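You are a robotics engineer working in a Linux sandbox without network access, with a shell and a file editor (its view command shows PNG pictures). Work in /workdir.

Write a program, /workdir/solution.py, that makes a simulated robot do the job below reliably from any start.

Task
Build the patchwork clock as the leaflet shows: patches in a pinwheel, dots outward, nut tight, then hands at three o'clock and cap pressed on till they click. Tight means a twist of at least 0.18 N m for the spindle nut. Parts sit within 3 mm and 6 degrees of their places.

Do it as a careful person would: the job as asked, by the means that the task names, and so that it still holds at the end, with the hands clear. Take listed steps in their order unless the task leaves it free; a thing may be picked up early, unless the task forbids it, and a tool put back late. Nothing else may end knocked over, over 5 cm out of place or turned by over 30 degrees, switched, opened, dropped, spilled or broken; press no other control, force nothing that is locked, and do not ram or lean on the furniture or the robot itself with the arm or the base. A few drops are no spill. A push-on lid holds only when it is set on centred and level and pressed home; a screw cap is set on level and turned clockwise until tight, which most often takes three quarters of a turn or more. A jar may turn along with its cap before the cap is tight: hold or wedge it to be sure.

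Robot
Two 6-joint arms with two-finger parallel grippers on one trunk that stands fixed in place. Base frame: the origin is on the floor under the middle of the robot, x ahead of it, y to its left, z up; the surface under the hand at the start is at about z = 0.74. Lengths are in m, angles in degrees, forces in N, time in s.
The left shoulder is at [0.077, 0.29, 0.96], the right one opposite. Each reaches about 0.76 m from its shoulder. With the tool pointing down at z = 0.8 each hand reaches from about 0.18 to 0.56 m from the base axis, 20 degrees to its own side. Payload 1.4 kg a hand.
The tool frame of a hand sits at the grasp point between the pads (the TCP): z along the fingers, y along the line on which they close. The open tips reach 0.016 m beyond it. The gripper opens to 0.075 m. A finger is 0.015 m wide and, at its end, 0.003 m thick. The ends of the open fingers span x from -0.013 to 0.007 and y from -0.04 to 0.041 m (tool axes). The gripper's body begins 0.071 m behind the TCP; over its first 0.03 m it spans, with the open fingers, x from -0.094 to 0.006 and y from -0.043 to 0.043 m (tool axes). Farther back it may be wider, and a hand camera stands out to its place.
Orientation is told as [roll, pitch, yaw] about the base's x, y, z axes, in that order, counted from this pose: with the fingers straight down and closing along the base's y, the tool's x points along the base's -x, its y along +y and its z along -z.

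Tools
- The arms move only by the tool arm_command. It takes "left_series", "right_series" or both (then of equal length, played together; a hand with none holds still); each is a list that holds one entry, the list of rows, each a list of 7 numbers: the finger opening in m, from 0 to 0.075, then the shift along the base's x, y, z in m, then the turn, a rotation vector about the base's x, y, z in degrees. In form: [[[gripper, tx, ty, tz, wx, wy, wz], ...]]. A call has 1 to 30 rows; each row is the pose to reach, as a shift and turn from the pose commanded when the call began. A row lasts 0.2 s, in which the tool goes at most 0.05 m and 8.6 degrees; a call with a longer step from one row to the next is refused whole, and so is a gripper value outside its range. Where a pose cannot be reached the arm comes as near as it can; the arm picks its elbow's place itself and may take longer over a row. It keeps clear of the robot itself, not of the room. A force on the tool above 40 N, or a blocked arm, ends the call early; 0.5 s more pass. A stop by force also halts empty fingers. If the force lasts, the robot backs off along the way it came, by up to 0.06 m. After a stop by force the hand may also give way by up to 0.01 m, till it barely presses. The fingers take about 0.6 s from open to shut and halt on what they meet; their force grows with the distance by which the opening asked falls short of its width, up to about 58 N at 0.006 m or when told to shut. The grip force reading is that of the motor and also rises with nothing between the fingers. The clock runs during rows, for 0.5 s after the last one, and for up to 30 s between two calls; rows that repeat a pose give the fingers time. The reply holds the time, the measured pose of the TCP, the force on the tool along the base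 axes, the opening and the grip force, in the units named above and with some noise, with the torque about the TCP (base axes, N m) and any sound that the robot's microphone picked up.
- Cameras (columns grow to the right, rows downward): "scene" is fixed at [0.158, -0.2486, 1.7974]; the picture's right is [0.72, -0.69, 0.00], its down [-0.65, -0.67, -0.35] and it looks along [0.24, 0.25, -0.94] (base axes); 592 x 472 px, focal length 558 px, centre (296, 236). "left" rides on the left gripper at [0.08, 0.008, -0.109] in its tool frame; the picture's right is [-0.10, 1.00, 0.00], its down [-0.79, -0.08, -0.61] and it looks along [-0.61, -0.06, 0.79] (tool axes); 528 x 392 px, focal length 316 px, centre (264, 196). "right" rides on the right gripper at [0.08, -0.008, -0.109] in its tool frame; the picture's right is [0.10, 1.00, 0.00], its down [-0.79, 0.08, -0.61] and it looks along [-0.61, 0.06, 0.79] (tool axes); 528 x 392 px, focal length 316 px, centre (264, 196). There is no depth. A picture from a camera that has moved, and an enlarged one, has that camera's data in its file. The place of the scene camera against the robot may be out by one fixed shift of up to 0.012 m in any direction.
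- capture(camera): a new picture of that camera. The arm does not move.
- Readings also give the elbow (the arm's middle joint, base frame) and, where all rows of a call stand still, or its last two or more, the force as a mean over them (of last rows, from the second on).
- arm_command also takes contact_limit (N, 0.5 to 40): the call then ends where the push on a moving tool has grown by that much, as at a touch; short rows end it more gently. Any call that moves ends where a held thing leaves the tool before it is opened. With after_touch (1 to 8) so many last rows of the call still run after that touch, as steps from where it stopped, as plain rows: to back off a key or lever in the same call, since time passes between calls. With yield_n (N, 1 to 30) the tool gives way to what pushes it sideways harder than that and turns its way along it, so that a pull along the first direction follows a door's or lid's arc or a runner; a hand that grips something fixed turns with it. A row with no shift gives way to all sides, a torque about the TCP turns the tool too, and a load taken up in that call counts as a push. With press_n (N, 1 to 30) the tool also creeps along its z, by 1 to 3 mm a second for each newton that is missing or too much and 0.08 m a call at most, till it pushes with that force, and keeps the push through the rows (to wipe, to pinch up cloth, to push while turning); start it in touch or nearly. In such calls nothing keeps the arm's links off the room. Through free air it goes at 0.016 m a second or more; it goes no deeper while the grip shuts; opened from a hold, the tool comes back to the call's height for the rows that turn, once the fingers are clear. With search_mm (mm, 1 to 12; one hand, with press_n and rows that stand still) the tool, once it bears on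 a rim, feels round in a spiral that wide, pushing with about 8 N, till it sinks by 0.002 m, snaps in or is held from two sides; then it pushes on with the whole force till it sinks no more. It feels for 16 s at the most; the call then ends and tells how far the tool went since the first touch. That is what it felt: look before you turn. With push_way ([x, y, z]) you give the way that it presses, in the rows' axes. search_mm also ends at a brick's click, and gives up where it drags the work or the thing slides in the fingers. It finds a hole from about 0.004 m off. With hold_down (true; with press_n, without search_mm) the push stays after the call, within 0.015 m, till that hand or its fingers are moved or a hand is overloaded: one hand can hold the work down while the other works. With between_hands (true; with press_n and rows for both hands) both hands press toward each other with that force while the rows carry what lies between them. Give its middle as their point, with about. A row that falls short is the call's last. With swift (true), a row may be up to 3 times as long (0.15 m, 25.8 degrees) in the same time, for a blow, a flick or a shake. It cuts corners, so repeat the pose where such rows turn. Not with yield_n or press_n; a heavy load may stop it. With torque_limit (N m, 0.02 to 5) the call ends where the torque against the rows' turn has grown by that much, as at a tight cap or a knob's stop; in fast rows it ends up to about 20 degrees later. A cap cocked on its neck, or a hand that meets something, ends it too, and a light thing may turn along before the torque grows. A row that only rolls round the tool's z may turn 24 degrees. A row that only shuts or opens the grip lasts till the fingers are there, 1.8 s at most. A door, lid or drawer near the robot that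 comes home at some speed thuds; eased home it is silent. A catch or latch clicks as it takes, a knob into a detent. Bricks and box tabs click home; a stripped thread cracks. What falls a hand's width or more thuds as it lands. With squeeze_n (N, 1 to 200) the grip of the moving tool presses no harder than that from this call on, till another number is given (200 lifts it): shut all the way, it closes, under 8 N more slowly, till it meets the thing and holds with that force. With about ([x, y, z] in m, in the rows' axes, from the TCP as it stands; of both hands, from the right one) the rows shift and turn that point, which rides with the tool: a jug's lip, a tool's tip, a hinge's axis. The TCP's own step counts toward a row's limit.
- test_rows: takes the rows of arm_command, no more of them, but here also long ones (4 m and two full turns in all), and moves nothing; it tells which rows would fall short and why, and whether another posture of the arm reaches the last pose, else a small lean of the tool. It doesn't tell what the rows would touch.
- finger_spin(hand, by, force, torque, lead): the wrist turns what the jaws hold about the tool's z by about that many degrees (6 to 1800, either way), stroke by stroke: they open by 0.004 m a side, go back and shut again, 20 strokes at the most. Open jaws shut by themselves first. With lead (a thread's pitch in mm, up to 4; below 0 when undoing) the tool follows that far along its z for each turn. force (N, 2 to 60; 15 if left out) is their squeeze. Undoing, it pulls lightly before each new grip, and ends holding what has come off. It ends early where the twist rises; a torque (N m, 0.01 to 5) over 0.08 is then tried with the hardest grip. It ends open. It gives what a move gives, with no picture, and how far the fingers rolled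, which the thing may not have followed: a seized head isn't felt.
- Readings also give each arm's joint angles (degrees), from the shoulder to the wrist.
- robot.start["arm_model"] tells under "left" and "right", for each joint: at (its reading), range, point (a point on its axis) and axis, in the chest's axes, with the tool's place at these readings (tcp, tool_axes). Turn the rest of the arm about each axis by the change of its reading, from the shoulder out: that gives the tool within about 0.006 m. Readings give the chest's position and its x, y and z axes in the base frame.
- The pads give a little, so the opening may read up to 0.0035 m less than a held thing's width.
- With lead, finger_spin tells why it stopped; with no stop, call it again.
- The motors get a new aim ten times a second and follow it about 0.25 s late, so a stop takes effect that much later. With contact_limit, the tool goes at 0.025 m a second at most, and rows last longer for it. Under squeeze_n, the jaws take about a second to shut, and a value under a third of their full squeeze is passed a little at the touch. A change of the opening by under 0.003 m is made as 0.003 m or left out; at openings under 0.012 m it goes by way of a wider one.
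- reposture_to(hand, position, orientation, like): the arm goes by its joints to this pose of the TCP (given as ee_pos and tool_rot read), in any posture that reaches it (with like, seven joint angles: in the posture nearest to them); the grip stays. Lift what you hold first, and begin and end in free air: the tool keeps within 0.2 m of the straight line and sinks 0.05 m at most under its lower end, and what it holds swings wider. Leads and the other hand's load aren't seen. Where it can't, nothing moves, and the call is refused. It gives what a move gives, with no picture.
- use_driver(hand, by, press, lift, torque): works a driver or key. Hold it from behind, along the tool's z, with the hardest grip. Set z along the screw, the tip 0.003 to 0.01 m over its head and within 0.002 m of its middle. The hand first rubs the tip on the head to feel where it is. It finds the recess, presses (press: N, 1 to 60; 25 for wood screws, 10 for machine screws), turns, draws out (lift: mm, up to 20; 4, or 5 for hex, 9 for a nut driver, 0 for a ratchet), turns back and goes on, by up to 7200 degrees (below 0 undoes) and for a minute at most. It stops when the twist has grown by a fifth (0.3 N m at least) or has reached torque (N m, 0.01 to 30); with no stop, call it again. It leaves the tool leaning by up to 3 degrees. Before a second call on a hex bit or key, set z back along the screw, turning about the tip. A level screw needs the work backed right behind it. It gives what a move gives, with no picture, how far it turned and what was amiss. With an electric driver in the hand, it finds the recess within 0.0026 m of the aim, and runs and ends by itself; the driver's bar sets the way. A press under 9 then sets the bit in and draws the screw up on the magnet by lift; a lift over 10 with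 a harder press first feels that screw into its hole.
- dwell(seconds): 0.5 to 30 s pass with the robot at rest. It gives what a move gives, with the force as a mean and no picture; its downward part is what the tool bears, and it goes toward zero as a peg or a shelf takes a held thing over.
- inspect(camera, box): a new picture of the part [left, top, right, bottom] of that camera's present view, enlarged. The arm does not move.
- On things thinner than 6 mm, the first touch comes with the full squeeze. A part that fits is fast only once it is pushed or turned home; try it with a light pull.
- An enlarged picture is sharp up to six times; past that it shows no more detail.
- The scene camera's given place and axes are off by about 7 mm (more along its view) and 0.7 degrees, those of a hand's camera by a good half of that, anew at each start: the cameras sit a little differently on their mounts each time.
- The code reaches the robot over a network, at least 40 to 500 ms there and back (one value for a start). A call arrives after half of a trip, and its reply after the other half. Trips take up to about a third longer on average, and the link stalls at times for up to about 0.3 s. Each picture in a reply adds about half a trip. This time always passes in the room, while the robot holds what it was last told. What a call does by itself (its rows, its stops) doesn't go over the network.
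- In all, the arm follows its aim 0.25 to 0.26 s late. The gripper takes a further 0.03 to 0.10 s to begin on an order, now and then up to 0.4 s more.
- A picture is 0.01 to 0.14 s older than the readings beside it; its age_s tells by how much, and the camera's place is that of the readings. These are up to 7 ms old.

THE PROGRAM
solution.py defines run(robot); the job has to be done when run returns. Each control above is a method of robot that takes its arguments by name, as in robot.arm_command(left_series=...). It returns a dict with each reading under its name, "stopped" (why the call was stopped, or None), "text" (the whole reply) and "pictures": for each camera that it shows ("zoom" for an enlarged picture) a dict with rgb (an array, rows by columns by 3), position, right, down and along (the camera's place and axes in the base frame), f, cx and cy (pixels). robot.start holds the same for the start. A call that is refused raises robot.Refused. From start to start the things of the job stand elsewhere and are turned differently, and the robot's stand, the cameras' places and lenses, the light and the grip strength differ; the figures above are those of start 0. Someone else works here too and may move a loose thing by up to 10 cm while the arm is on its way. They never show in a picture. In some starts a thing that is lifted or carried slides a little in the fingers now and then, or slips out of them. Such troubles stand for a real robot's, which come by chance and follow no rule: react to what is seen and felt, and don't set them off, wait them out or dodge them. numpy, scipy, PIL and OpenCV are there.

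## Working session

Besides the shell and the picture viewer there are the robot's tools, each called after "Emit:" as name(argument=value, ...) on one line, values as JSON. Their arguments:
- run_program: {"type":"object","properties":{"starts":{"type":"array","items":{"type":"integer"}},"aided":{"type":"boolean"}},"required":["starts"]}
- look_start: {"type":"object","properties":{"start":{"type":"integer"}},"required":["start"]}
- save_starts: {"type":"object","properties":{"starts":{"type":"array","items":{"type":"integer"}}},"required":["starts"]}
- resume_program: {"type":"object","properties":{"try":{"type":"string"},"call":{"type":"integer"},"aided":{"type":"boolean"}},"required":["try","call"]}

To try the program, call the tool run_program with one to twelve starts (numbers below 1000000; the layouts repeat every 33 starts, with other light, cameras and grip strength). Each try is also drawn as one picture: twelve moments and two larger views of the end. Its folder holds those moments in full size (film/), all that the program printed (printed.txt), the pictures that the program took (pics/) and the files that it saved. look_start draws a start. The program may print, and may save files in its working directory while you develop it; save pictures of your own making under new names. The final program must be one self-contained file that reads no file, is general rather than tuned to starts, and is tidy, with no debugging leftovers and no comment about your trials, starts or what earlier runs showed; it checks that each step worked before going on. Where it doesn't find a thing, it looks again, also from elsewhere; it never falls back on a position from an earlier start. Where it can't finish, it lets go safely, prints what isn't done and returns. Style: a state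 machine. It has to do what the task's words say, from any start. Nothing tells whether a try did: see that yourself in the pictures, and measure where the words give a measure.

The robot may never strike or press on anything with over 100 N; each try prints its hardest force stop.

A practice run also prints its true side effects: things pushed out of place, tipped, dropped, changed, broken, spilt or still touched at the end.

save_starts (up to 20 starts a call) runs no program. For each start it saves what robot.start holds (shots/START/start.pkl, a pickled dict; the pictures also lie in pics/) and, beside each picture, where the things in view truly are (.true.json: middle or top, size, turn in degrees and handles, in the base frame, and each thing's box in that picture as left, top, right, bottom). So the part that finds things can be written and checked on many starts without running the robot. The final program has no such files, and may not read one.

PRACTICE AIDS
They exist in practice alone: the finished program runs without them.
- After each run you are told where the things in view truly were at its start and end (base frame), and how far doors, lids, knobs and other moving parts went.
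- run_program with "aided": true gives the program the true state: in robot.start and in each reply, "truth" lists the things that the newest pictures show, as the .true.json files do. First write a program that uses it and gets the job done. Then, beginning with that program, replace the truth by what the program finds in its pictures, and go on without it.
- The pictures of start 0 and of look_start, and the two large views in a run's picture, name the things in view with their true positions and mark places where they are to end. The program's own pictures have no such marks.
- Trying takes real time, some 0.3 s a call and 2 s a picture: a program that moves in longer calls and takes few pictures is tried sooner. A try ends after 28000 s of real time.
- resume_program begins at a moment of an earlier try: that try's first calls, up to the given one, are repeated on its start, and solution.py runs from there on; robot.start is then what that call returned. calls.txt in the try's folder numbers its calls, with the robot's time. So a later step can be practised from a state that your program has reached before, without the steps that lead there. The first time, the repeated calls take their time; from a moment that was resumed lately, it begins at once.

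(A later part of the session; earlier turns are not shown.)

```bash
cd /workdir && cat src/g_job.py | head -420
```

```text
from f_plan import *  #DEV


# ---------------------------------------------------------------- the job

ASTRAY, ASKEW, TRUE = range(3)
SQUEEZE = 50
MOST_ATTEMPTS = 24
MOST_TROUBLES = 50
MOST_STROKES = 45
STIFF_TWIST = 0.12
TIGHT_READING = 0.42  # N m; the reading holds up to 0.2 N m of the wrist's own friction
# Views are told by the camera's distance and the tool's swing, roll and pitch.
SEARCH_VIEWS = [(240, 0, 0, 0), (240, 0, 0, -20), (240, 55, 0, 0), (240, -55, 0, 0), (240, 0, 0, 40)]
REVIEW_VIEWS = [(240, 0, 0, -15), (240, 70, 0, -5), (240, -70, 0, -5)]
CALIBRATION_VIEWS = [(330, 0, 0, 0), (280, 55, 8, 10), (290, 80, -12, -5), (270, 5, 0, 25),
                     (280, -55, -8, 10), (290, -80, 12, -5)]


class Job:
    """A state machine: each state is a method that does one step and returns the next state."""

    def __init__(self, robot):
        self.robot, self.bench = robot, Bench()
        self.arms = [Arm(robot, "left"), Arm(robot, "right")]
        self.arm = self.arms[0]     # the arm at work; the other one is parked
        self.part = None            # the part whose turn it is
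        self.choice = None          # what the planner chose for the present step
        self.sighted = None         # the part's pose as the working arm sees it
        self.held = None            # the part's pose in the tool's frame while it is gripped
        self.depth_error = 0.0      # how much farther from the camera it is than it seems
        self.ledge = None           # the height over its seat that it is about to pass
        self.clock = None           # the clock's pose as the working arm saw it last
        self.review_due = False     # whether the seated parts have to be checked before the next one is taken
        self.misses = self.troubles = self.strokes = 0

    def run(self, state):
        while state:
            checkpoint(self, state)  #DEV
            try:
                state = state()
            except (Trouble, self.robot.Refused) as trouble:
                note("TROUBLE", trouble)  #DEV
                print(f"While in state '{state.__name__}': {trouble}")
                self.troubles += 1
                state = self.recover if self.troubles < MOST_TROUBLES + 5 else self.report

    # Moving about

    def use(self, arm):
        """Parks the other arm if it was at work."""
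        if self.arm is not arm:
            self.travel(self.arm.rest)
        self.arm = arm

    def arm_for(self, place):
        return self.arm if self.arm.side * place[1] > -40 else self.arms[int(place[1] < 0)]

    def rising(self, q):
        """Joint angles from q upward until the gripper and its load clear everything on the table."""
        arm, path = self.arm, [q]
        corners = gripper_corners(arm.width)
        if self.held is not None:
            corners = np.r_[corners, apply(self.held, self.part.shape.corners)]
        for _ in range(20):
            tool = arm.tool_at(path[-1])
            points = apply(tool, corners)
            apart = 0 if self.bench.clock is None else norm((points - self.bench.clock[:3, 3])[:, :2], axis=1)
            lack = (np.interp(apart, (130, 200), (TABLE + 112, TABLE + 65)) - points[:, 2]).max()
            if lack < 2:
                break
            rise = min(lack, 20)
            q = arm.joints_for(shifted(tool, rise * Z))
            if q is None:
                q = path[-1] + np.eye(6)[1] * rise / jacobian(arm.side, path[-1], tool[:3, 3])[2, 1]
            path.append(q)
        return path

    def rise(self):
        path = self.rising(self.arm.q)[1:]
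        if path:
            self.arm.glide(path)

    def travel(self, goal):
        if goal is None:
            raise Trouble("a pose is out of reach")
        up, down = self.rising(self.arm.q), self.rising(goal)
        across = [self.rising(q)[-1] for q in self.arm.spaced(up[-1], down[-1:], 34, 6)]
        self.arm.glide(up[1:] + across + down[-2::-1], 38)
        self.arm.synchronise()

    def steer(self, measure, tolerance, tries=14):
        """Corrects the arm until measure() gives a point and an error within the tolerance."""
        tolerance = np.array(tolerance, float)
        for ease in np.linspace(-0.6, 3.3, tries).clip(1):
            point, error = measure()
            note("  steer", error)  #DEV
            if (np.abs(error) < ease * tolerance).all():
                return
            self.arm.correct(point, error, tolerance)
        raise Trouble(f"the {self.arm.name} arm does not get to where it should")

    def tip_error(self, goal):
        """The point between the fingertips, and its step to where it is at a pose of the tool."""
        return self.arm.tips, step_between(self.arm.tool @ pose(p=TIPS), goal @ pose(p=TIPS))

    def steer_on_clock(self, goal, tolerance):
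        """Takes the tool by sight to a pose in the clock's frame."""
        def measure():
            self.see_clock()
            return self.tip_error(self.clock @ goal)

        self.steer(measure, tolerance)

    def look_at(self, arm, target, *how):
        q = viewpoint(arm, np.array(target, float), *how)
        if q is not None:
            self.use(arm)
            if self.held is None:
                arm.opening = WIDE_OPEN
            self.travel(q)
        return q is not None

    def let_go(self, opening, way):
        self.arm.open_to(opening)
        self.held = None
        self.arm.line_to(shifted(self.arm.tool, way), 6, free=False)

    # Seeing at close range

    def see_held(self, slack=1.0):
        """Checks that the part is still in the fingers, and notes how it sits there."""
        arm, part = self.arm, self.part
        if arm.width < width_across(part, inv(self.held)) - 7:
            raise Trouble(f"the {part.name} is not in the fingers")
        part.last_seen = arm.tool[:3, 3]
        fit = self.bench.close_look(arm, part, arm.tool @ self.held, slack + 0.5)
        pivot = pose(p=apply(self.held, part.hub))
        enough = 0.7 if angle(self.held[:3, 2], (arm.mount @ fit.T)[:3, 2]) > 6 else 0.45
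        for swing in (20, -20, 40, -40, 60, -60, 80, -80):
            if fit.score < enough:
                T = arm.tool @ pivot @ pose(ry(swing)) @ inv(pivot) @ self.held
                fit = better(fit, followed(fit.view, part.shape, T, 8, (6, 10)))
        note("  held", fit.score, fit.share_seen, step_between(self.held, arm.mount @ fit.T), "w", arm.width)  #DEV
        if fit.score < 0.35:
            raise Trouble(f"the {part.name} does not sit in the fingers as it should")
        held = part.turned_like(arm.mount @ fit.T, self.held)
        if part.shape.bladed and not fit.shows_blade:
            note("  blade unseen")  #DEV
            held = held @ pose(rz(yaw_of(inv(held) @ self.held)))
        sight, slip = arm.mount[:3, :3] @ unit(fit.T[:3, 3]), apply(held, part.hub) - apply(self.held, part.hub)
        believable = math.inf if slack > 1 else 0.15 + 2 * norm(np.cross(sight, slip))
        self.held = shifted(held, sight * (np.clip(slip @ sight, -believable, believable) - slip @ sight))

    def see_clock(self):
        """Notes the clock's pose as the working arm's camera sees it now."""
        view = self.arm.look()
        if self.held is not None:
            view.gripper = view.gripper + self.part.shape.hulls(inv(self.arm.mount) @ self.held)
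        fit = self.bench.track_clock(view)
        if not fit:
            self.bench.clock_lost = True
            raise Trouble("the clock is not where it was")
        self.clock = fit.in_room

    def see_seated(self, part, seat):
        """Looks at a seat; gives the part's fit there and how well it sits."""
        fit, into_clock = self.bench.close_look(self.arm, part, self.clock @ seat, 4), inv(self.clock)
        keep("seated " + part.name, view=fit.view, T=fit.T, clock=self.clock, seat=seat)  #DEV
        T = part.turned_like(into_clock @ fit.in_room, seat)
        seen = max(fit.score, fit.body_score) > 0.4 and not fit.lacks_print
        there = seen and part.sits(T, seat, apply(into_clock, self.arm.camera[:3, 3]))
        # The nut drags the square round a little, so until then the square has to be the truer.
        most_turn = 2.5 if part.kind == "square" and not self.strokes else 5
        true = fit.score > 0.4 and abs(yaw_of(inv(seat) @ T)) < most_turn
        note("RESULT", part.name, there and true, fit.score, fit.share_seen, step_between(seat, T))  #DEV
        return fit, (TRUE if true else ASKEW) if there else ASTRAY

    def locked(self, part):
        """Whether a part cannot be set right any more: it has clicked on, lies under the nut or gives no more."""
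        return part.fastenings > (0 if part.kind in SNAPPING else 2) or part.kind == "square" and self.strokes > 0

    def see_nut(self):
        """The height of the nut on the spindle."""
        part = self.part
        T = self.clock @ pose(p=Z * np.clip(part.T[2, 3] - self.clock[2, 3], 19, 27))
        fit = self.bench.close_look(self.arm, part, T, 6)
        if fit.score < 0.35:
            raise Trouble("the nut is not on the spindle")
        seen, eye = apply(inv(self.clock), np.array([fit.in_room[:3, 3], self.arm.camera[:3, 3]]))
        sight = seen - eye
        height = seen[2] - sight[2] * (seen[:2] @ sight[:2]) / (sight[:2] @ sight[:2])
        note("  nut", fit.score, seen, height, tilt_of(inv(self.clock) @ fit.in_room), "clock", self.clock[:3, 3], yaw_of(self.clock))  #DEV
        part.lies_at(self.clock @ pose(p=height * Z))
        return height

    def unconfirmed(self, seats):
        """Looks at the clock from several sides; gives those of some parts that have to be seated anew."""
        grades = {part: ASKEW if part.fastenings > 2 else ASTRAY for part in seats}
        for arm, how in itertools.product(sorted(self.arms, key=lambda arm: arm is not self.arm), REVIEW_VIEWS):
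            doubtful = [part for part in seats if grades[part] < TRUE]
            if doubtful and self.look_at(arm, self.bench.clock[:3, 3] + 20 * Z, *how):
                self.see_clock()
                grades.update({part: max(grades[part], self.see_seated(part, seats[part])[1]) for part in doubtful})
        for part in seats:
            part.askew = grades[part] == ASKEW and self.locked(part)
        return [part for part in seats if grades[part] < TRUE and not part.askew]

    def seek_clock(self, arm):
        places = [] if self.bench.clock is None else [self.bench.clock[:2, 3]]
        places += itertools.product((450, 570, 330), (50, 200, -100))
        for swing, place in itertools.product((0, 40), places):
            if self.look_at(arm, (*place, CLOCK_FLOOR), 350, swing) and self.bench.find_clock(arm.look()):
                return
        raise Trouble("the clock is nowhere to be seen")

    def as_mapped(self, T):
        """A pose that is seen on the clock, freed of the arm's own error."""
        return self.bench.clock @ inv(self.clock) @ T

    def seat_error(self):
        """The step of the held part's foot to its seat, in the clock's frame."""
        foot = pose(p=Z * self.part.foot)
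        here = inv(self.clock) @ shifted(self.arm.tool @ self.held, self.depth_error * self.sight())
        return step_between(here @ foot, self.part.turned_like(self.choice.T, here) @ foot)

    def foot(self):
        return apply(self.arm.tool @ self.held, Z * self.part.foot)

    def finger_gap(self):
        """How far the fingertips are above the square and the patches."""
        return apply(inv(self.clock) @ self.arm.tool, gripper_corners(self.arm.width))[:, 2].min() - FACE_TOP

    def sight(self):
        return unit(self.foot() - self.arm.camera[:3, 3])

    # States: getting to know the bench

    def begin(self):
        for arm in self.arms:
            arm.synchronise()
            arm.glide([arm.rest])
        return self.calibrate

    def calibrate(self):
        """Learns each camera's mount from its fingers, and the joints' offsets from views of the clock."""
        bench, sightings = self.bench, []
        for arm in self.arms:
            self.seek_clock(arm)
            nominal, tips = inv(arm.mount), []
            for how in CALIBRATION_VIEWS:
                if self.look_at(arm, bench.clock[:3, 3], *how):
                    view = arm.look()
                    clock = bench.find_clock(view)
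                    if clock:
                        bench.note_tab(clock)
                        sightings.append((arm, arm.q, clock.T))
                    view.blockers = []
                    fingers = Fit(view, fingers_shape(arm.width), nominal, 8, (6, 0.2))
                    if fingers.score > 0.6:
                        tips.append(fingers.T[:3, 3])
                        arm.mount = inv(pose(nominal[:3, :3], np.median(tips, axis=0)))
            note("mount", len(tips), np.median(tips, axis=0) - nominal[:3, 3], np.std(tips, axis=0))  #DEV
        misfit = fit_offsets(self.arms, sightings)
        quarters = bench.tab_votes.argmax()
        arm, q, T = sightings[-1]
        bench.clock = levelled(arm.tool_at(q) @ arm.mount @ T) @ pose(rz(90 * quarters))
        bench.tab_votes = np.roll(bench.tab_votes, -quarters)
        note("calibrated", len(sightings), misfit, bench.tab_votes, bench.clock[:3, 3], yaw_of(bench.clock))  #DEV
        if misfit > 14 + 3 * self.troubles or bench.tab_votes[0] < bench.tab_votes[1:].max() + 1:
            raise Trouble("the views of the clock do not agree")
        return self.survey

    def survey(self):
        """Maps the boards and the parts on either side of the clock."""
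        bench = self.bench
        for arm, ahead in itertools.product(reversed(self.arms), (70, -120, -20)):
            if self.look_at(arm, bench.clock[:3, 3] + (ahead, 230 * arm.side, -20), 340):
                bench.note_boards(arm.look())
        bench.map_boards()
        for (arm, board), ahead in itertools.product(zip(self.arms, bench.slabs), (-20, -125, 60)):
            if self.look_at(arm, board.T[:3, 3] + ahead * X, 320):
                bench.scan(arm)
        dump_world(self)  #DEV
        return self.choose

    # States: taking a part

    def choose(self):
        """Takes up the leaflet's next step."""
        last, part = self.part, self.bench.next_part()
        self.part = part
        if part is None:
            return self.review
        self.review_due |= last is not None and last.kind != part.kind and part.kind in ("patch", "nut")
        part.attempts += 1
        note("PART", part.name, part.attempts)  #DEV
        if part.attempts > MOST_ATTEMPTS or self.troubles > MOST_TROUBLES:
            return self.finish
        return self.find if part.T is None else self.verify

    def find(self):
        """Searches the table for the part, beginning where it was last known to be."""
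        part, bench = self.part, self.bench
        last = part.last_seen
        if last is None:
            last = bench.slabs[{"patch": 0, "hand": 2}.get(part.kind, 1)].T[:3, 3]
        grid = np.array(list(itertools.product((230, 360, 490, 620), (-450, -280, -100, 100, 280, 450))))
        grid = grid[np.argsort(norm(grid - last[:2], axis=1))]
        looks = [(last[:2], how) for how in SEARCH_VIEWS]
        looks += [(place, (300, swing)) for swing in (0, 45) for place in grid]
        for place, how in looks:
            if self.look_at(self.arm_for(place), (*place, TABLE + 10), *how):
                bench.scan(self.arm, part)
                if part.T is not None:
                    return self.verify
        print(f"The {part.name} is nowhere to be seen.")
        part.searches += 1
        return self.choose if part.searches < 3 else self.finish

    def verify(self):
        """Looks from other sides at a part whose sighting is doubtful."""
        part = self.part
        for how in SEARCH_VIEWS:
            place = apply(part.T, part.shape.middle)
            if part.belief < FAIR and self.look_at(self.arm_for(place), place, *how):
                self.bench.identify(self.arm, place, [part], True)
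        part.belief = max(part.belief, FAIR)
        return self.plan

    def plan(self):
        """Decides what has to be done with the part where it is."""
        part, bench = self.part, self.bench
        if self.review_due:
            return self.review
        if part is not bench.next_part():
            return self.choose
        seat = bench.seat_near(part)
        if seat is not None and not self.unconfirmed({part: seat}):
            part.T, part.seat = None, seat
            return self.choose
        if seat is not None and part.kind == "strip" and bench.seated("patch"):
            self.choice = Planner(bench, self.arms, part).tamping(seat)
            return self.tamp
        if part.kind == "nut" and bench.threaded(part, part.T) and part.T[2, 3] < bench.clock[2, 3] + 36:
            return self.regrip
        self.choice = Planner(bench, self.arms, part).first_grasp()
        tell_choice(self, "plan", self.choice, part.T)  #DEV
        if self.choice.arm:
            return self.approach
        self.choice = Planner(bench, self.arms, part).touching()
        if self.choice.arm is None or bench.threaded(part, part.T):
            bench.doubt(part)
            raise Trouble(f"there is no way to take the {part.name}")
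        return self.slide

    def slide(self):
        """Draws a part that cannot be taken where it lies to a better place, under the shut fingertips."""
        arm, part, tool = self.choice.arm, self.part, self.choice.T
        way = Planner(self.bench, self.arms, part).way_free()
        self.use(arm)
        arm.opening = WIDE_OPEN
        part.failed_grasps.append((arm.name, inv(part.T) @ tool))
        self.travel(arm.joints_for(shifted(tool, way_out(tool))))
        fit = self.bench.close_look(arm, part, part.T, 14, (6, 6))
        note("slide", arm.name, way, fit.score, fit.body_score, tool[:3, 2], arm.q, step_between(part.T, fit.in_room))  #DEV
        if min(fit.score, fit.body_score) < 0.6:
            self.bench.doubt(part)
            raise Trouble(f"the {part.name} is not where it was")
        tool = shifted(tool, apply(fit.in_room, part.hub) - apply(part.T, part.hub) + 5 * Z)
        arm.open_to(self.choice.opening)
        self.steer(lambda: self.tip_error(tool), (1.5, 1.5, 2, 4, 4, 4))
        arm.sink(arm.tips, 6, 4)
        path = [arm.joints_for(shifted(arm.tool, share * way)) for share in np.linspace(0, 1, 12)]
        arm.bear_along([arm.q] + [q for q in path if q is not None], arm.tips, 4)
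        part.lose()
        self.rise()
        return self.choose

    def approach(self):
        """Hovers over the part and checks that it, and what lies round it, are where they were."""
        part, bench, choice = self.part, self.bench, self.choice
        arm, planned, tool = choice.arm, part.T, part.T @ choice.T
        self.use(arm)
        arm.opening = choice.opening if bench.over_clock(planned[:3, 3], 30) else WIDE_OPEN
        part.failed_grasps.append((arm.name, choice.T))
        self.travel(arm.joints_for(shifted(tool, way_out(tool))))
        fit = right_way_up(bench.close_look(arm, part, planned, 14, (6, 6)))
        if fit.score < 0.45 or fit.body_score < 0.3:
            bench.doubt(part)
            bench.scan(arm, part)
            self.rise()
            return self.choose
        self.sighted, threaded = part.turned_like(fit.in_room, planned), bench.threaded(part, planned)
        if bench.over_clock(planned[:3, 3]):
            self.see_clock()
            part.lies_at(bench.rested(part, self.as_mapped(self.sighted)))
        else:
            bench.recheck_round(arm, part, self.sighted)
        change = step_between(planned, part.T)
        crowding, _ = Planner(bench, self.arms, part).room(part.T @ choice.T, width_across(part, choice.T),
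                                                           way_out(tool))
        note("approach", fit.score, change, step_between(part.T, self.sighted), crowding)  #DEV
        moved_off = norm(change[:3]) > 10 or norm(change[3:]) > 12 or threaded != bench.threaded(part, part.T)
        if moved_off or crowding > choice.cost + 2:
            self.rise()
            return self.choose
        return self.pick

    def pick(self):
        """Lowers the open fingers round the part by sight, grips it and lifts it."""
        arm, part, grasp = self.arm, self.part, self.choice.T
        rise, R, threaded = way_out(part.T @ grasp), part.T[:3, :3], self.bench.threaded(part, part.T)
        hub = apply(self.sighted, part.hub)

        def goal(share):
            lying = rz(yaw_of(self.sighted @ inv(part.T))) @ R
            return shifted(pose(lying, apply(self.sighted, part.hub) - lying @ part.hub) @ grasp, rise * share)

        def measure(share):
```

```bash
cd /workdir && sed -n '420,1000p' src/g_job.py
```

```text
        def measure(share):
            fit = self.bench.close_look(arm, part, self.sighted, 2, (2, 1.5))
            if fit.score < 0.5:
                fit = self.bench.close_look(arm, part, self.sighted, 9 if share else 4)
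            if fit.score > FAIR and angle(fit.in_room[:3, 2], R[:, 2]) > 25:
                raise Trouble(f"the {part.name} has tipped over")
            if fit.score > 0.4 and norm(apply(fit.in_room, part.hub) - hub) < 14:
                self.sighted = part.turned_like(fit.in_room, part.T)
            elif share:
                raise Trouble(f"the {part.name} is not where it was")
            return self.tip_error(goal(share))

        above = (apply(part.T, part.body)[:, 2].max() - apply(part.T @ grasp, 16 * Z)[2] + 7) / rise[2]
        arm.opening = self.choice.opening
        arm.line_to(goal(above))
        self.steer(lambda: measure(above), (1.5, 1.5, 3, 2, 2, 2))
        arm.line_to(goal(0.08), 6, free=False)
        self.steer(lambda: measure(0), (1, 1, 0.9, 2.5, 2.5, 1.5))
        self.held = part.clamped(inv(arm.tool) @ self.sighted, grasp[:3, 1])
        self.depth_error, self.misses = 0.0, 0
        part.lose()
        arm.grip(SQUEEZE)
        if threaded:
            self.choice = replace(self.choice, T=part.seats[0])
            self.see_held(4)
            self.see_clock()
            return self.align
        part.fastenings = 0
        arm.line_to(shifted(arm.tool, 0.8 * rise), free=False)
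        self.see_held(4)
        part.failed_grasps.pop()
        return self.carry

    def carry(self):
        """Decides from the way the part sits in the fingers whether it can go to its seat."""
        planner, grasp = Planner(self.bench, self.arms, self.part), inv(self.held)
        seating, detour = planner.seating(self.arm, grasp), RELAY_COST * (1 + self.part.relays)
        seating.cost += planner.unfitness(grasp)
        tell_choice(self, "seating", seating, None)  #DEV
        if seating.cost > (planner.seatable[0][0] if planner.seatable else 0) + detour:
            self.choice = planner.staging(self.arm, grasp)
            tell_choice(self, "staging", self.choice, None)  #DEV
            if self.choice.arm is None:
                self.choice = planner.righting(self.arm, grasp)
                tell_choice(self, "righting", self.choice, None)  #DEV
            if self.choice.cost + detour < seating.cost:
                return self.set_down
        if seating.cost == math.inf:
            raise Trouble(f"there is nowhere to put the {self.part.name}")
        self.choice = seating
        return self.bring

    def set_down(self):
        """Sets the part on the table, to be taken again in a better way."""
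        arm, part, place = self.arm, self.part, self.choice.T
        tool = place @ inv(self.held)
        tool[2, 3] += max(0, TABLE + 0.5 - apply(tool, gripper_corners(arm.width))[:, 2].min())
        rise = way_out(tool)
        self.travel(arm.joints_for(shifted(tool, rise)))
        if arm.empty:
            raise Trouble(f"the {part.name} is not in the fingers")
        part.last_seen = tool[:3, 3]
        arm.line_to(shifted(tool, 10 * Z), 8, free=False)
        arm.line_to(shifted(tool, -7 * Z), 3, free=False)
        landed = arm.tool @ self.held
        note("set down", step_between(place, landed), arm.force)  #DEV
        self.let_go(self.choice.opening, rise)
        if tilt_of(place) < 1:
            part.lies_at(pose(rz(yaw_of(landed)), (*landed[:2, 3], place[2, 3])))
        part.relays += 1
        return self.choose

    # States: putting it in its place

    def bring(self):
        """Carries the part to a pose over its seat, clear of the spindle."""
        hover = self.bench.clock @ self.part.above(self.choice.T) @ inv(self.held)
        self.travel(self.arm.joints_for(hover))
        self.see_held(4)
        self.see_clock()
        change = step_between(hover, self.bench.clock @ self.part.above(self.choice.T) @ inv(self.held))
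        if norm(change[:3]) > 15 or norm(change[3:]) > 7:
            raise Trouble(f"the clock has moved, or the {self.part.name} has slid in the fingers")
        self.see_held(1.2)
        return self.align

    def align(self):
        """Steers the part by sight to just above the next ledge that it has to pass."""
        arm, part, seat = self.arm, self.part, self.choice.T
        hover, eased, caught, before = 1.5, 0.0, 0, math.inf
        hunch = rz(137 * self.misses) @ X * 0.5 * math.sqrt(max(self.misses - 2, 0))
        for _ in range(40):
            error = self.seat_error()
            self.ledge, play = part.next_ledge(-error[2])
            gap, drift = -error[2] - self.ledge, arm.sinking(self.foot()) @ self.clock[:3, :3] * (1, 1, 0)

            def way_to(gap):
                lead = drift * min(gap + play - 0.3, hover + 1.5)
                return error[:3] + (part.above(seat, self.ledge + gap) - seat)[:3, 3] - lead + hunch

            aside, far = norm(way_to(gap)), max(gap - hover - 1.5, 0)
            note("  seat", error, "ledge", self.ledge, "gap", gap, "aside", aside, "F", arm.force)  #DEV
            if norm(error[3:5]) > 9:
                raise Trouble(f"the {part.name} has turned in the fingers")
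            if gap < -PASSED:
                return self.lower
            allowed = 0.25 + play / 3 + eased + 0.15 * far
            aligned = aside < allowed and np.abs(error[3:]).max() < 1.1 + allowed
            if aligned and not far or part.kind == "nut" and -error[2] < part.ledges[-1][0] - 0.7:
                return self.insert
            eased += 0.04 * (not far)
            caught, before = (caught + 1) * (abs(aside - before) < 0.1 * aside), aside
            if caught > 1 and not far:
                hover = min(max(hover, gap) + 0.6, 3.5)
            error[:3] = way_to(max(0.3 * gap if aligned else gap + 1.2 * (caught > 0 and far > 0), hover))
            slack, tilt = 0.6 * allowed, 0.7 if gap > 6 else 1.2
            arm.correct(self.foot(), (error.reshape(2, 3) @ self.clock[:3, :3].T).ravel(),
                        np.array([slack, slack, 0.9 + far / 6, tilt, tilt, 0.8]), gap > 0.5 and caught < 2)
            if caught or gap < 0.5:
                self.see_held()
            self.see_clock()
        raise Trouble(f"the {part.name} does not come into line with its seat")

    def insert(self):
        """Lets the part sink past the ledge; if it lands on it, that tells the error of its seen depth."""
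        part, gap = self.part, -self.seat_error()[2] - self.ledge
        if self.arm.sink(self.foot(), max(gap, 1), 2) < gap + PASSED + 0.7:
            self.arm.sink(self.foot(), 0, 5 if part.on_spindle else 3)
        self.see_held()
        self.see_clock()
        gap = -self.seat_error()[2] - self.ledge
        note("  insert", self.seat_error(), "gap", gap, "depth", self.depth_error, "sight", self.sight() @ self.bench.clock[:3, :3])  #DEV
        if part.kind == "nut" and self.ledge + gap < part.ledges[-1][0] + (1 if self.misses else -0.6):
            return self.screw
        if gap > -PASSED:
            self.misses += 1
            self.depth_error -= 0.7 * np.clip(gap, -2, 2) / self.sight()[2] * part.on_spindle
            if self.misses > 9:
                raise Trouble(f"the {part.name} does not go in")
        return self.align

    def lower(self):
        """Slides the part down its pocket or its step of the spindle, turning it true."""
        part, before, clock = self.part, math.inf, self.clock
        low_enough = 3.5 if part.kind in FASTENED else 0.8
        for _ in range(8):
            error = self.seat_error()
            note("  lower", error)  #DEV
            height, turn_needed = -error[2], error[5]
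            dragging = norm(step_between(clock, self.clock)) > 7
            stuck = self.arm.clicked and part.shape.bladed or part.fastenings or dragging
            if stuck or (height < low_enough or height > before - 0.4) and abs(turn_needed) < 1.2:
                break
            self.arm.correct(self.foot(), np.r_[-self.clock[:3, 2] * max(height - 4, 0), 0, 0, turn_needed],
                             np.array([0.3, 0.3, 0.5, 1, 1, 0.8]), False)
            self.arm.sink(self.foot(), 1, 4)
            self.see_held()
            self.see_clock()
            before = height
        return {"nut": self.screw, "hand": self.click, "cap": self.click}.get(part.kind, self.release)

    def tamp(self):
        """Presses and rubs a strip that has tipped up between the patches home, with the shut fingers."""
        arm, hover = self.choice.arm, shifted(self.choice.T, 20 * Z)
        if arm is None:
            raise Trouble(f"the {self.part.name} is out of reach")
        self.use(arm)
        arm.opening = self.choice.opening
        self.travel(arm.joints_for(self.bench.clock @ hover))
        self.steer_on_clock(hover, (3, 3, 4, 3, 3, 4))
        self.steer_on_clock(self.choice.T, (2, 2, 2.5, 3, 3, 4))
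        arm.sink(arm.tips, 8, 4)
        oval = at_height(circle(1, 12) * (13, 5), 0) @ rz(yaw_of(self.part.T)).T
        circuit = [arm.joints_for(shifted(arm.tool, step)) for step in oval]
        arm.bear_along([q for q in 2 * circuit if q is not None] + [arm.q], arm.tips, 4)
        self.part.fastenings += 1
        self.rise()
        return self.choose

    def screw(self):
        """Turns the nut by one stroke of the wrist, or until it grows stiff."""
        arm, hub = self.arm, apply(self.arm.tool @ self.held, self.part.hub)
        self.strokes += 1
        note("  finger gap", self.finger_gap())  #DEV
        if self.finger_gap() < 2.5:
            return self.regrip
        try:
            arm.bear_along(arm.circling(hub, 6, 40) or [arm.q], hub, 4, torque_limit=STIFF_TWIST)
        except Stopped:
            note("stroke stopped", self.strokes, arm.q, arm.torque)  #DEV
            return self.tighten
        note("stroke", self.strokes, arm.q, "lag", arm.aim - arm.q, arm.force, arm.torque, "w", arm.width, "dp", apply(arm.tool @ self.held, self.part.hub) - hub)  #DEV
        return self.regrip

    def regrip(self):
        """Lets go of the nut, turns the wrist back and takes hold again by sight."""
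        part = self.part
        if self.held is not None:
            part.lies_at(self.arm.tool @ self.held)
            self.let_go(50, 10 * Z)
        if self.strokes > MOST_STROKES:
            return self.finish
        self.choice = min((longest_stroke(arm, part, part.T[:3, 3]) for arm in self.arms),
                          key=lambda choice: choice.cost + 4 * (choice.arm is not self.arm))
        arm, grasp = self.choice.arm, self.choice.T
        if arm is None:
            raise Trouble("the nut is out of reach")
        self.use(arm)
        arm.opening = self.choice.opening
        self.travel(arm.joints_for(shifted(grasp, part.T[:3, 3] + STROKE_HOVER * Z)))
        self.see_clock()
        height = self.see_nut()
        goal = pose(rz(-yaw_of(self.clock)), height * Z) @ grasp
        arm.line_to(self.clock @ goal, 6, free=False)
        self.steer_on_clock(goal, (1.2, 1.2, 0.9, 2.5, 2.5, 6))
        self.held, self.choice.T = inv(arm.tool) @ self.clock @ pose(p=height * Z), part.seats[0]
        self.held[1, 3] = self.depth_error = 0.0
        part.lose()
        arm.grip(SQUEEZE)
        return self.screw

    def tighten(self):
        """Turns the nut on in small steps, bearing down so that the clock stays put, until the twist is enough."""
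        arm, hub = self.arm, apply(self.arm.tool @ self.held, self.part.hub)
        twists = []
        for q in arm.circling(hub, 2, 30):
            arm.bear_along([q], hub, 11)
            twists.append(arm.twist)
            if self.finger_gap() < 0.3:
                break
            note("  tighten", arm.q[5], arm.twist, "lag", arm.aim - arm.q, arm.force, "w", arm.width, "gap", self.finger_gap())  #DEV
            if arm.twist > TIGHT_READING + 0.08 or np.greater(twists, TIGHT_READING).sum() > 2:
                self.part.fastenings += 1
                return self.release
            if len(twists) > 9 and max(twists[-4:]) < 2 * STIFF_TWIST:
                return self.screw
        return self.regrip

    def click(self):
        """Presses harder and harder until the part is heard to snap on."""
        for force in (10, 18, 25, 31):
            if not self.arm.clicked:
                self.arm.sink(self.foot(), 1, force)
                note("  click", force, self.arm.clicked, self.seat_error())  #DEV
        return self.release

    def release(self):
        """Lets go, and checks from above that the part sits in its place."""
        arm, part = self.arm, self.part
        part.fastenings += arm.clicked and part.kind in SNAPPING
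        left_at = inv(self.clock) @ arm.tool @ self.held
        self.let_go(self.choice.opening, 20 * Z)
        self.rise()
        arm.open_to(WIDE_OPEN)
        self.see_clock()
        fit, grade = self.see_seated(part, self.choice.T)
        if grade == TRUE and (part.fastenings or part.kind not in FASTENED):
            part.seat = self.choice.T
            return self.choose
        fit = max(fit, self.bench.close_look(arm, part, self.clock @ left_at, 4), key=by_score)
        if max(fit.score, fit.body_score) > 0.45 or part.fastenings:
            part.lies_at(self.as_mapped(fit.in_room), 1.0 if part.fastenings else fit.score + 0.25)
        return self.choose

    # States: troubles and the end

    def recover(self):
        """Brings the arm clear after a step has failed, and picks up the work again."""
        arm, part, bench = self.arm, self.part, self.bench
        if not bench.slabs:
            return self.calibrate if self.troubles < 8 else self.finish
        if self.held is not None and arm.empty:
            self.held = None
            arm.open_to(self.choice.opening)
        if self.held is not None and bench.threaded(part, arm.tool @ self.held):
            return self.release
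        self.rise()
        if bench.clock_lost:
            self.seek_clock(arm)
        if self.held is None:
            if part is not None and part.seat is None:
                part.lose()
            self.review_due = True
            return self.choose
        part.attempts += 1
        try:
            self.see_held(8)
            if part.attempts % 4 and self.troubles < MOST_TROUBLES:
                return self.carry
        except Trouble:
            self.held = part.clamped(shifted(self.held, TIPS - apply(self.held, part.hub)), self.held[1, :3])
        self.choice = Planner(bench, self.arms, part).righting(arm, inv(self.held))
        return self.set_down if self.choice.arm else self.finish

    def review(self):
        """Checks every seated part once more; those that are out of place are seated anew."""
        bench = self.bench
        astray = self.unconfirmed({part: part.seat for part in bench.parts if part.seat is not None})
        for part in astray:
            part.lies_at(bench.clock @ part.seat)
        self.review_due = False
        return self.choose if self.part else self.finish

    def finish(self):
        """Parks the arm, after laying on the table anything that it still holds."""
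        arm = self.arm
        self.travel(arm.rest)
        if self.held is not None:
            points = np.r_[gripper_corners(arm.width), apply(self.held, self.part.shape.corners)]
            height = apply(arm.tool, points)[:, 2].min() - TABLE
            arm.line_to(shifted(arm.tool, -height * Z), 8, free=False)
            self.let_go(WIDE_OPEN, height * Z)
        return self.report

    def report(self):
        undone = [part.name for part in self.bench.parts if part.seat is None or part.askew]
        print("Not done: " + ", ".join(undone) + "." if undone else "The clock is built.")


def run(robot):
    job = Job(robot)
    job.run(job.begin)
```

Emit:
resume_program(try="051_start161", call=565, aided=true)

```text
start 161: the program ran to its end; ended at 1069 s after 148 calls; force stops 0; side effects: none; picture: runs/052_start161/film.png
truly, at the start (base frame, m): clock board middle [0.391, 0.044, 0.782], turned 82.0 degrees; clock patch middle [0.382, 0.22, 0.758], turned -84.0 degrees; clock patch middle [0.407, 0.347, 0.758], turned 123.0 degrees; clock patch middle [0.581, 0.18, 0.755], turned 158.0 degrees; clock patch middle [0.532, 0.348, 0.758], turned 137.0 degrees; hour strip middle [0.569, -0.071, 0.753], turned 64.0 degrees; hour strip middle [0.52, -0.146, 0.753], turned 90.0 degrees; hour strip middle [0.55, -0.208, 0.753], turned -90.0 degrees; hour strip middle [0.55, -0.264, 0.753], turned -90.0 degrees; centre square middle [0.413, -0.158, 0.755], turned 8.0 degrees; spindle nut middle [0.46, -0.18, 0.75], turned 180.0 degrees; hour hand middle [0.373, -0.11, 0.757], turned 22.0 degrees; minute hand middle [0.297, -0.208, 0.744], turned -158.0 degrees; spindle cap middle [0.475, -0.26, 0.752], turned -47.0 degrees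; patch board middle [0.465, 0.265, 0.743], turned -90.0 degrees; clock parts board middle [0.48, -0.18, 0.746], turned -90.0 degrees
truly, at the end (base frame, m): clock board middle [0.391, 0.044, 0.782], turned 82.0 degrees; clock patch middle [0.382, 0.22, 0.758], turned -84.0 degrees; clock patch middle [0.407, 0.347, 0.758], turned 123.0 degrees; clock patch middle [0.581, 0.18, 0.755], turned 158.0 degrees; clock patch middle [0.532, 0.348, 0.758], turned 137.0 degrees; hour strip middle [0.408, 0.083, 0.771], turned -8.0 degrees; hour strip middle [0.397, 0.002, 0.771], turned 172.0 degrees; hour strip middle [0.362, 0.048, 0.771], turned 82.0 degrees; hour strip middle [0.549, -0.264, 0.753], turned -90.0 degrees; centre square middle [0.403, 0.043, 0.779], turned 84.0 degrees; spindle nut middle [0.459, -0.18, 0.75], turned -180.0 degrees; hour hand middle [0.37, -0.109, 0.756], turned 26.0 degrees; minute hand middle [0.297, -0.208, 0.744], turned -158.0 degrees; spindle cap middle [0.474, -0.26, 0.752], turned -46.0 degrees; patch board middle [0.465, 0.265, 0.743], turned -90.0 degrees; clock parts board middle [0.479, -0.18, 0.746], turned -90.0 degrees
```

```bash
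cd /workdir && dev/tr 052_start161 0 5000 'PART|TROUBLE|RESULT|plan|staging|righting' 170 | head -40; dev/rs 051_start158 0639_recover 500; cat solution.py
```

```text
[566] PART strip 3 2
[608] STATE plan t 896.90
[612] RESULT centre square True 0.78 0.46 [-0.37 -1.27 -0.82 -0.45 0.58 1.56]
[613] RESULT strip 1 True 0.89 0.79 [0.44 0.41 0.94 -0.47 -0.9 -0.15]
[614] RESULT strip 2 True 0.81 0.84 [0.4 0.34 0.49 -0.1 -0.2 0.09]
[614] PART strip 3 3
[614] STATE plan t 901.80
[614] plan left 17.99 open 38.60 [5.06 0. -9.99] q [-46.28 53.4 72.51 43.29 24.28 9.9] pitch -138.00
[631] staging none
[631] righting left 12.32 open 38.82 [279.99 220.52 769.16]
[638] PART strip 3 4
[642] STATE plan t 959.40
[642] plan left 8.37 open 38.60 [10.43 -0. 9.57] q [-42.13 33.51 122.31 40.66 16.78 -46.67] pitch 65.00
[656] staging none
[656] righting left 3.23 open 39.47 [280. 200.16 750.3]
[662] PART strip 3 5
[666] STATE plan t 1005.10
[666] plan left 0.15 open 38.60 [0.26 -0. 17.89] q [-29.84 17.69 139.73 19. -7.56 -58.45] pitch 6.00
[712] RESULT strip 3 True 0.93 0.90 [0.16 -0.11 0.29 -0.09 0.34 0.18]
import sys; sys.path.insert(0,'/workdir/dev')
from devsol import *
def run(robot):
    S={}
    def hook(job,state):
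        S.setdefault('p',job.part);S.setdefault('c',TR['calls'])
        if S['p'].seat is not None or TR['calls']>S['c']+500: raise StopIteration
    main(robot,resume='/workdir/runs/051_start158/ck/0639_recover.pkl',hook=hook)
```

Emit:
resume_program(try="051_start158", call=639, aided=true)

```text
start 158: the program ran to its end; ended at 1178 s after 602 calls; force stops 0; side effects: clock strip0 is still touched; picture: runs/053_start158/film.png
truly, at the start (base frame, m): clock board middle [0.462, -0.004, 0.782], turned -91.0 degrees; clock patch middle [0.37, 0.185, 0.758], turned -82.0 degrees; clock patch middle [0.384, 0.301, 0.758], turned -5.0 degrees; clock patch middle [0.574, 0.136, 0.756], turned -174.0 degrees; clock patch middle [0.522, 0.275, 0.758], turned -11.0 degrees; hour strip middle [0.55, -0.146, 0.753], turned -90.0 degrees; hour strip middle [0.576, -0.207, 0.753], turned 129.0 degrees; hour strip middle [0.437, -0.17, 0.753], turned 89.0 degrees; hour strip middle [0.555, -0.29, 0.753], turned -98.0 degrees; centre square middle [0.493, -0.127, 0.755], turned -21.0 degrees; spindle nut middle [0.497, -0.248, 0.75], turned 86.0 degrees; hour hand middle [0.384, -0.206, 0.758], turned -176.0 degrees; minute hand middle [0.296, -0.265, 0.744], turned 18.0 degrees; spindle cap middle [0.487, -0.285, 0.752], turned -123.0 degrees; clock parts board middle [0.48, -0.23, 0.746], turned -90.0 degrees; patch board middle [0.465, 0.215, 0.743], turned -90.0 degrees
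truly, at the end (base frame, m): clock board middle [0.463, -0.004, 0.782], turned -90.0 degrees; clock patch middle [0.37, 0.185, 0.758], turned -82.0 degrees; clock patch middle [0.384, 0.301, 0.758], turned -5.0 degrees; clock patch middle [0.574, 0.136, 0.756], turned -174.0 degrees; clock patch middle [0.522, 0.275, 0.758], turned -11.0 degrees; hour strip middle [0.453, -0.046, 0.785], turned 180.0 degrees; hour strip middle [0.451, 0.037, 0.771], turned 0.0 degrees; hour strip middle [0.476, -0.039, 0.777], turned -106.0 degrees; hour strip middle [0.555, -0.29, 0.753], turned -98.0 degrees; centre square middle [0.452, -0.005, 0.779], turned 90.0 degrees; spindle nut middle [0.497, -0.248, 0.75], turned 86.0 degrees; hour hand middle [0.384, -0.206, 0.758], turned -176.0 degrees; minute hand middle [0.296, -0.265, 0.744], turned 18.0 degrees; spindle cap middle [0.487, -0.285, 0.752], turned -123.0 degrees; clock parts board middle [0.48, -0.23, 0.746], turned -90.0 degrees; patch board middle [0.465, 0.215, 0.743], turned -90.0 degrees
While in state 'align': the strip 3 does not come into line with its seat
While in state 'align': the strip 3 does not come into line with its seat
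While in state 'align': the strip 3 does not come into line with its seat
While in state 'align': the strip 3 does not come into line with its seat
While in state 'align': the strip 3 does not come into line with its seat
```

```bash
cd /workdir && dev/tr 051_start158 0 700 'PART|TROUBLE|RESULT|plan|staging|righting|DROP|STATE (find|recover|verify|review)' 170 | head -60; dev/tr 053_start158 0 5000 'PART|TROUBLE|RESULT|plan|staging|righting|STATE (find|recover|verify|review|set_down)' 170 | head -40
```

```text
[166] PART centre square 1
[166] STATE verify t 173.30
[166] STATE plan t 173.30
[166] plan right 0.33 open 38.60 [0. 0.26 26.39] q [18.88 54.65 70.75 47.09 -1.98 -44.64] pitch 6.00
[233] RESULT centre square True 0.64 0.88 [-0.54 -0.39 0.21 0.01 0.03 0.22]
[233] PART strip 1 1
[233] STATE verify t 236.30
[233] STATE plan t 236.30
[233] plan right 1.06 open 38.60 [-1.81 0. 18.54] q [17.09 54.66 71.5 33.73 -3.59 -21.47] pitch 18.00
[264] DROPPED strip 1 [404.3 -43.22 882.93]
[264] TROUBLE practice drop
[264] STATE recover t 272.80
[265] PART strip 1 2
[265] STATE find t 274.10
[291] STATE verify t 286.90
[306] STATE plan t 315.10
[306] plan left 1.11 open 38.60 [0.26 0. 17.89] q [-23.37 56.38 77.42 19.65 -38.77 34.04] pitch 6.00
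[315] PART strip 1 3
[315] STATE find t 330.00
[331] STATE verify t 340.60
[346] STATE plan t 369.80
[346] plan right 3.14 open 32.60 [-0.15 1.87 19.5] q [37.06 39.29 122.99 -35.36 -11.39 57.66] pitch 6.00
[395] TROUBLE the right arm does not get to where it should
[395] STATE recover t 421.40
[396] PART strip 1 4
[396] STATE find t 423.70
[410] STATE verify t 428.70
[427] STATE plan t 464.10
[427] plan left 3.60 open 38.60 [0.26 0. 17.89] q [-14.5 43.67 101.9 16.11 -38.7 23.9] pitch 6.00
[433] PART strip 1 5
[433] STATE verify t 473.60
[433] STATE plan t 473.60
[433] plan right 1.86 open 38.60 [0.26 0. 17.89] q [38.8 53.81 69.65 55.32 -7.33 -2.57] pitch 6.00
[484] RESULT strip 1 True 0.95 0.90 [0.01 -0.19 0.19 0.09 -0.22 0.2]
[484] PART strip 2 1
[484] STATE verify t 529.50
[484] STATE plan t 529.50
[484] plan right 0.78 open 38.60 [1.03 0. 18.31] q [9.48 64.81 51.23 50.42 7.61 23.73] pitch 12.00
[503] DROPPED strip 2 [456.3 -148.8 861.16]
[503] TROUBLE practice drop
[503] STATE recover t 554.00
[510] PART strip 2 3
[510] STATE find t 568.70
[514] STATE verify t 573.20
[514] STATE plan t 573.20
[514] plan right 8.62 open 72.06 [-0.09 -4.22 18.1] q [21.71 66.16 50.95 65.61 -0.84 21.78] pitch 36.00
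[535] staging right 0.76 open 72.53 [280. -80. 746.]
[541] PART strip 2 4
[541] STATE verify t 611.90
[541] STATE plan t 611.90
[541] plan left 0.62 open 38.60 [1.03 0. 18.31] q [-59.21 48.71 84.48 48.75 -10.96 -88.16] pitch 12.00
[611] RESULT strip 2 True 0.94 0.90 [0.07 0.23 0.39 -0.25 0.51 -0.16]
[611] PART strip 3 1
[611] STATE verify t 684.20
[611] STATE plan t 684.20
[611] plan right 0.10 open 38.60 [0.26 0. 17.89] q [14.35 40.98 97.48 32.31 5.86 -23.13] pitch 6.00
[639] DROPPED strip 3 [420.19 -78.26 875.17]
[639] TROUBLE practice drop
[639] STATE recover t 721.30
[640] PART strip 3 2
[639] STATE recover t 0.00
[640] PART strip 3 2
[640] STATE find t 722.80
[650] STATE verify t 726.60
[650] STATE plan t 726.60
[650] STATE review t 726.60
[654] RESULT centre square True 0.58 0.59 [1.76 0.33 -2.03 0.73 -1.36 -1.78]
[655] RESULT strip 1 True 0.92 0.38 [0.12 0.2 -0.72 0.25 -0.6 0.03]
[656] RESULT strip 2 True 0.88 0.84 [-0.13 -0.08 0.86 0.26 1.3 0.04]
[656] PART strip 3 3
[656] STATE verify t 733.40
[656] STATE plan t 733.40
[656] plan right 1.35 open 38.80 [10.42 0.37 20.38] q [37.84 51.99 70.75 53.14 -0.43 -39.28] pitch 6.00
[661] PART strip 3 4
[661] STATE verify t 740.20
[661] STATE plan t 740.20
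[661] plan right 8.12 open 38.60 [0.26 0. 17.89] q [38.13 51.15 73.39 47.83 -1.83 -42.85] pitch 6.00
[779] TROUBLE the strip 3 does not come into line with its seat
[779] STATE recover t 843.20
[877] TROUBLE the strip 3 does not come into line with its seat
[877] STATE recover t 928.10
[985] TROUBLE the strip 3 does not come into line with its seat
[985] STATE recover t 997.00
[1096] TROUBLE the strip 3 does not come into line with its seat
[1096] STATE recover t 1067.70
[1098] STATE set_down t 1069.90
[1104] PART strip 3 9
[1104] STATE find t 1082.10
[1108] STATE verify t 1086.60
[1108] STATE plan t 1086.60
[1108] plan right 1.63 open 38.60 [0.26 0. 17.89] q [48.8 29. 120.56 23.03 5.95 37.88] pitch 6.00
[1240] TROUBLE the strip 3 does not come into line with its seat
[1240] STATE recover t 1177.90
```

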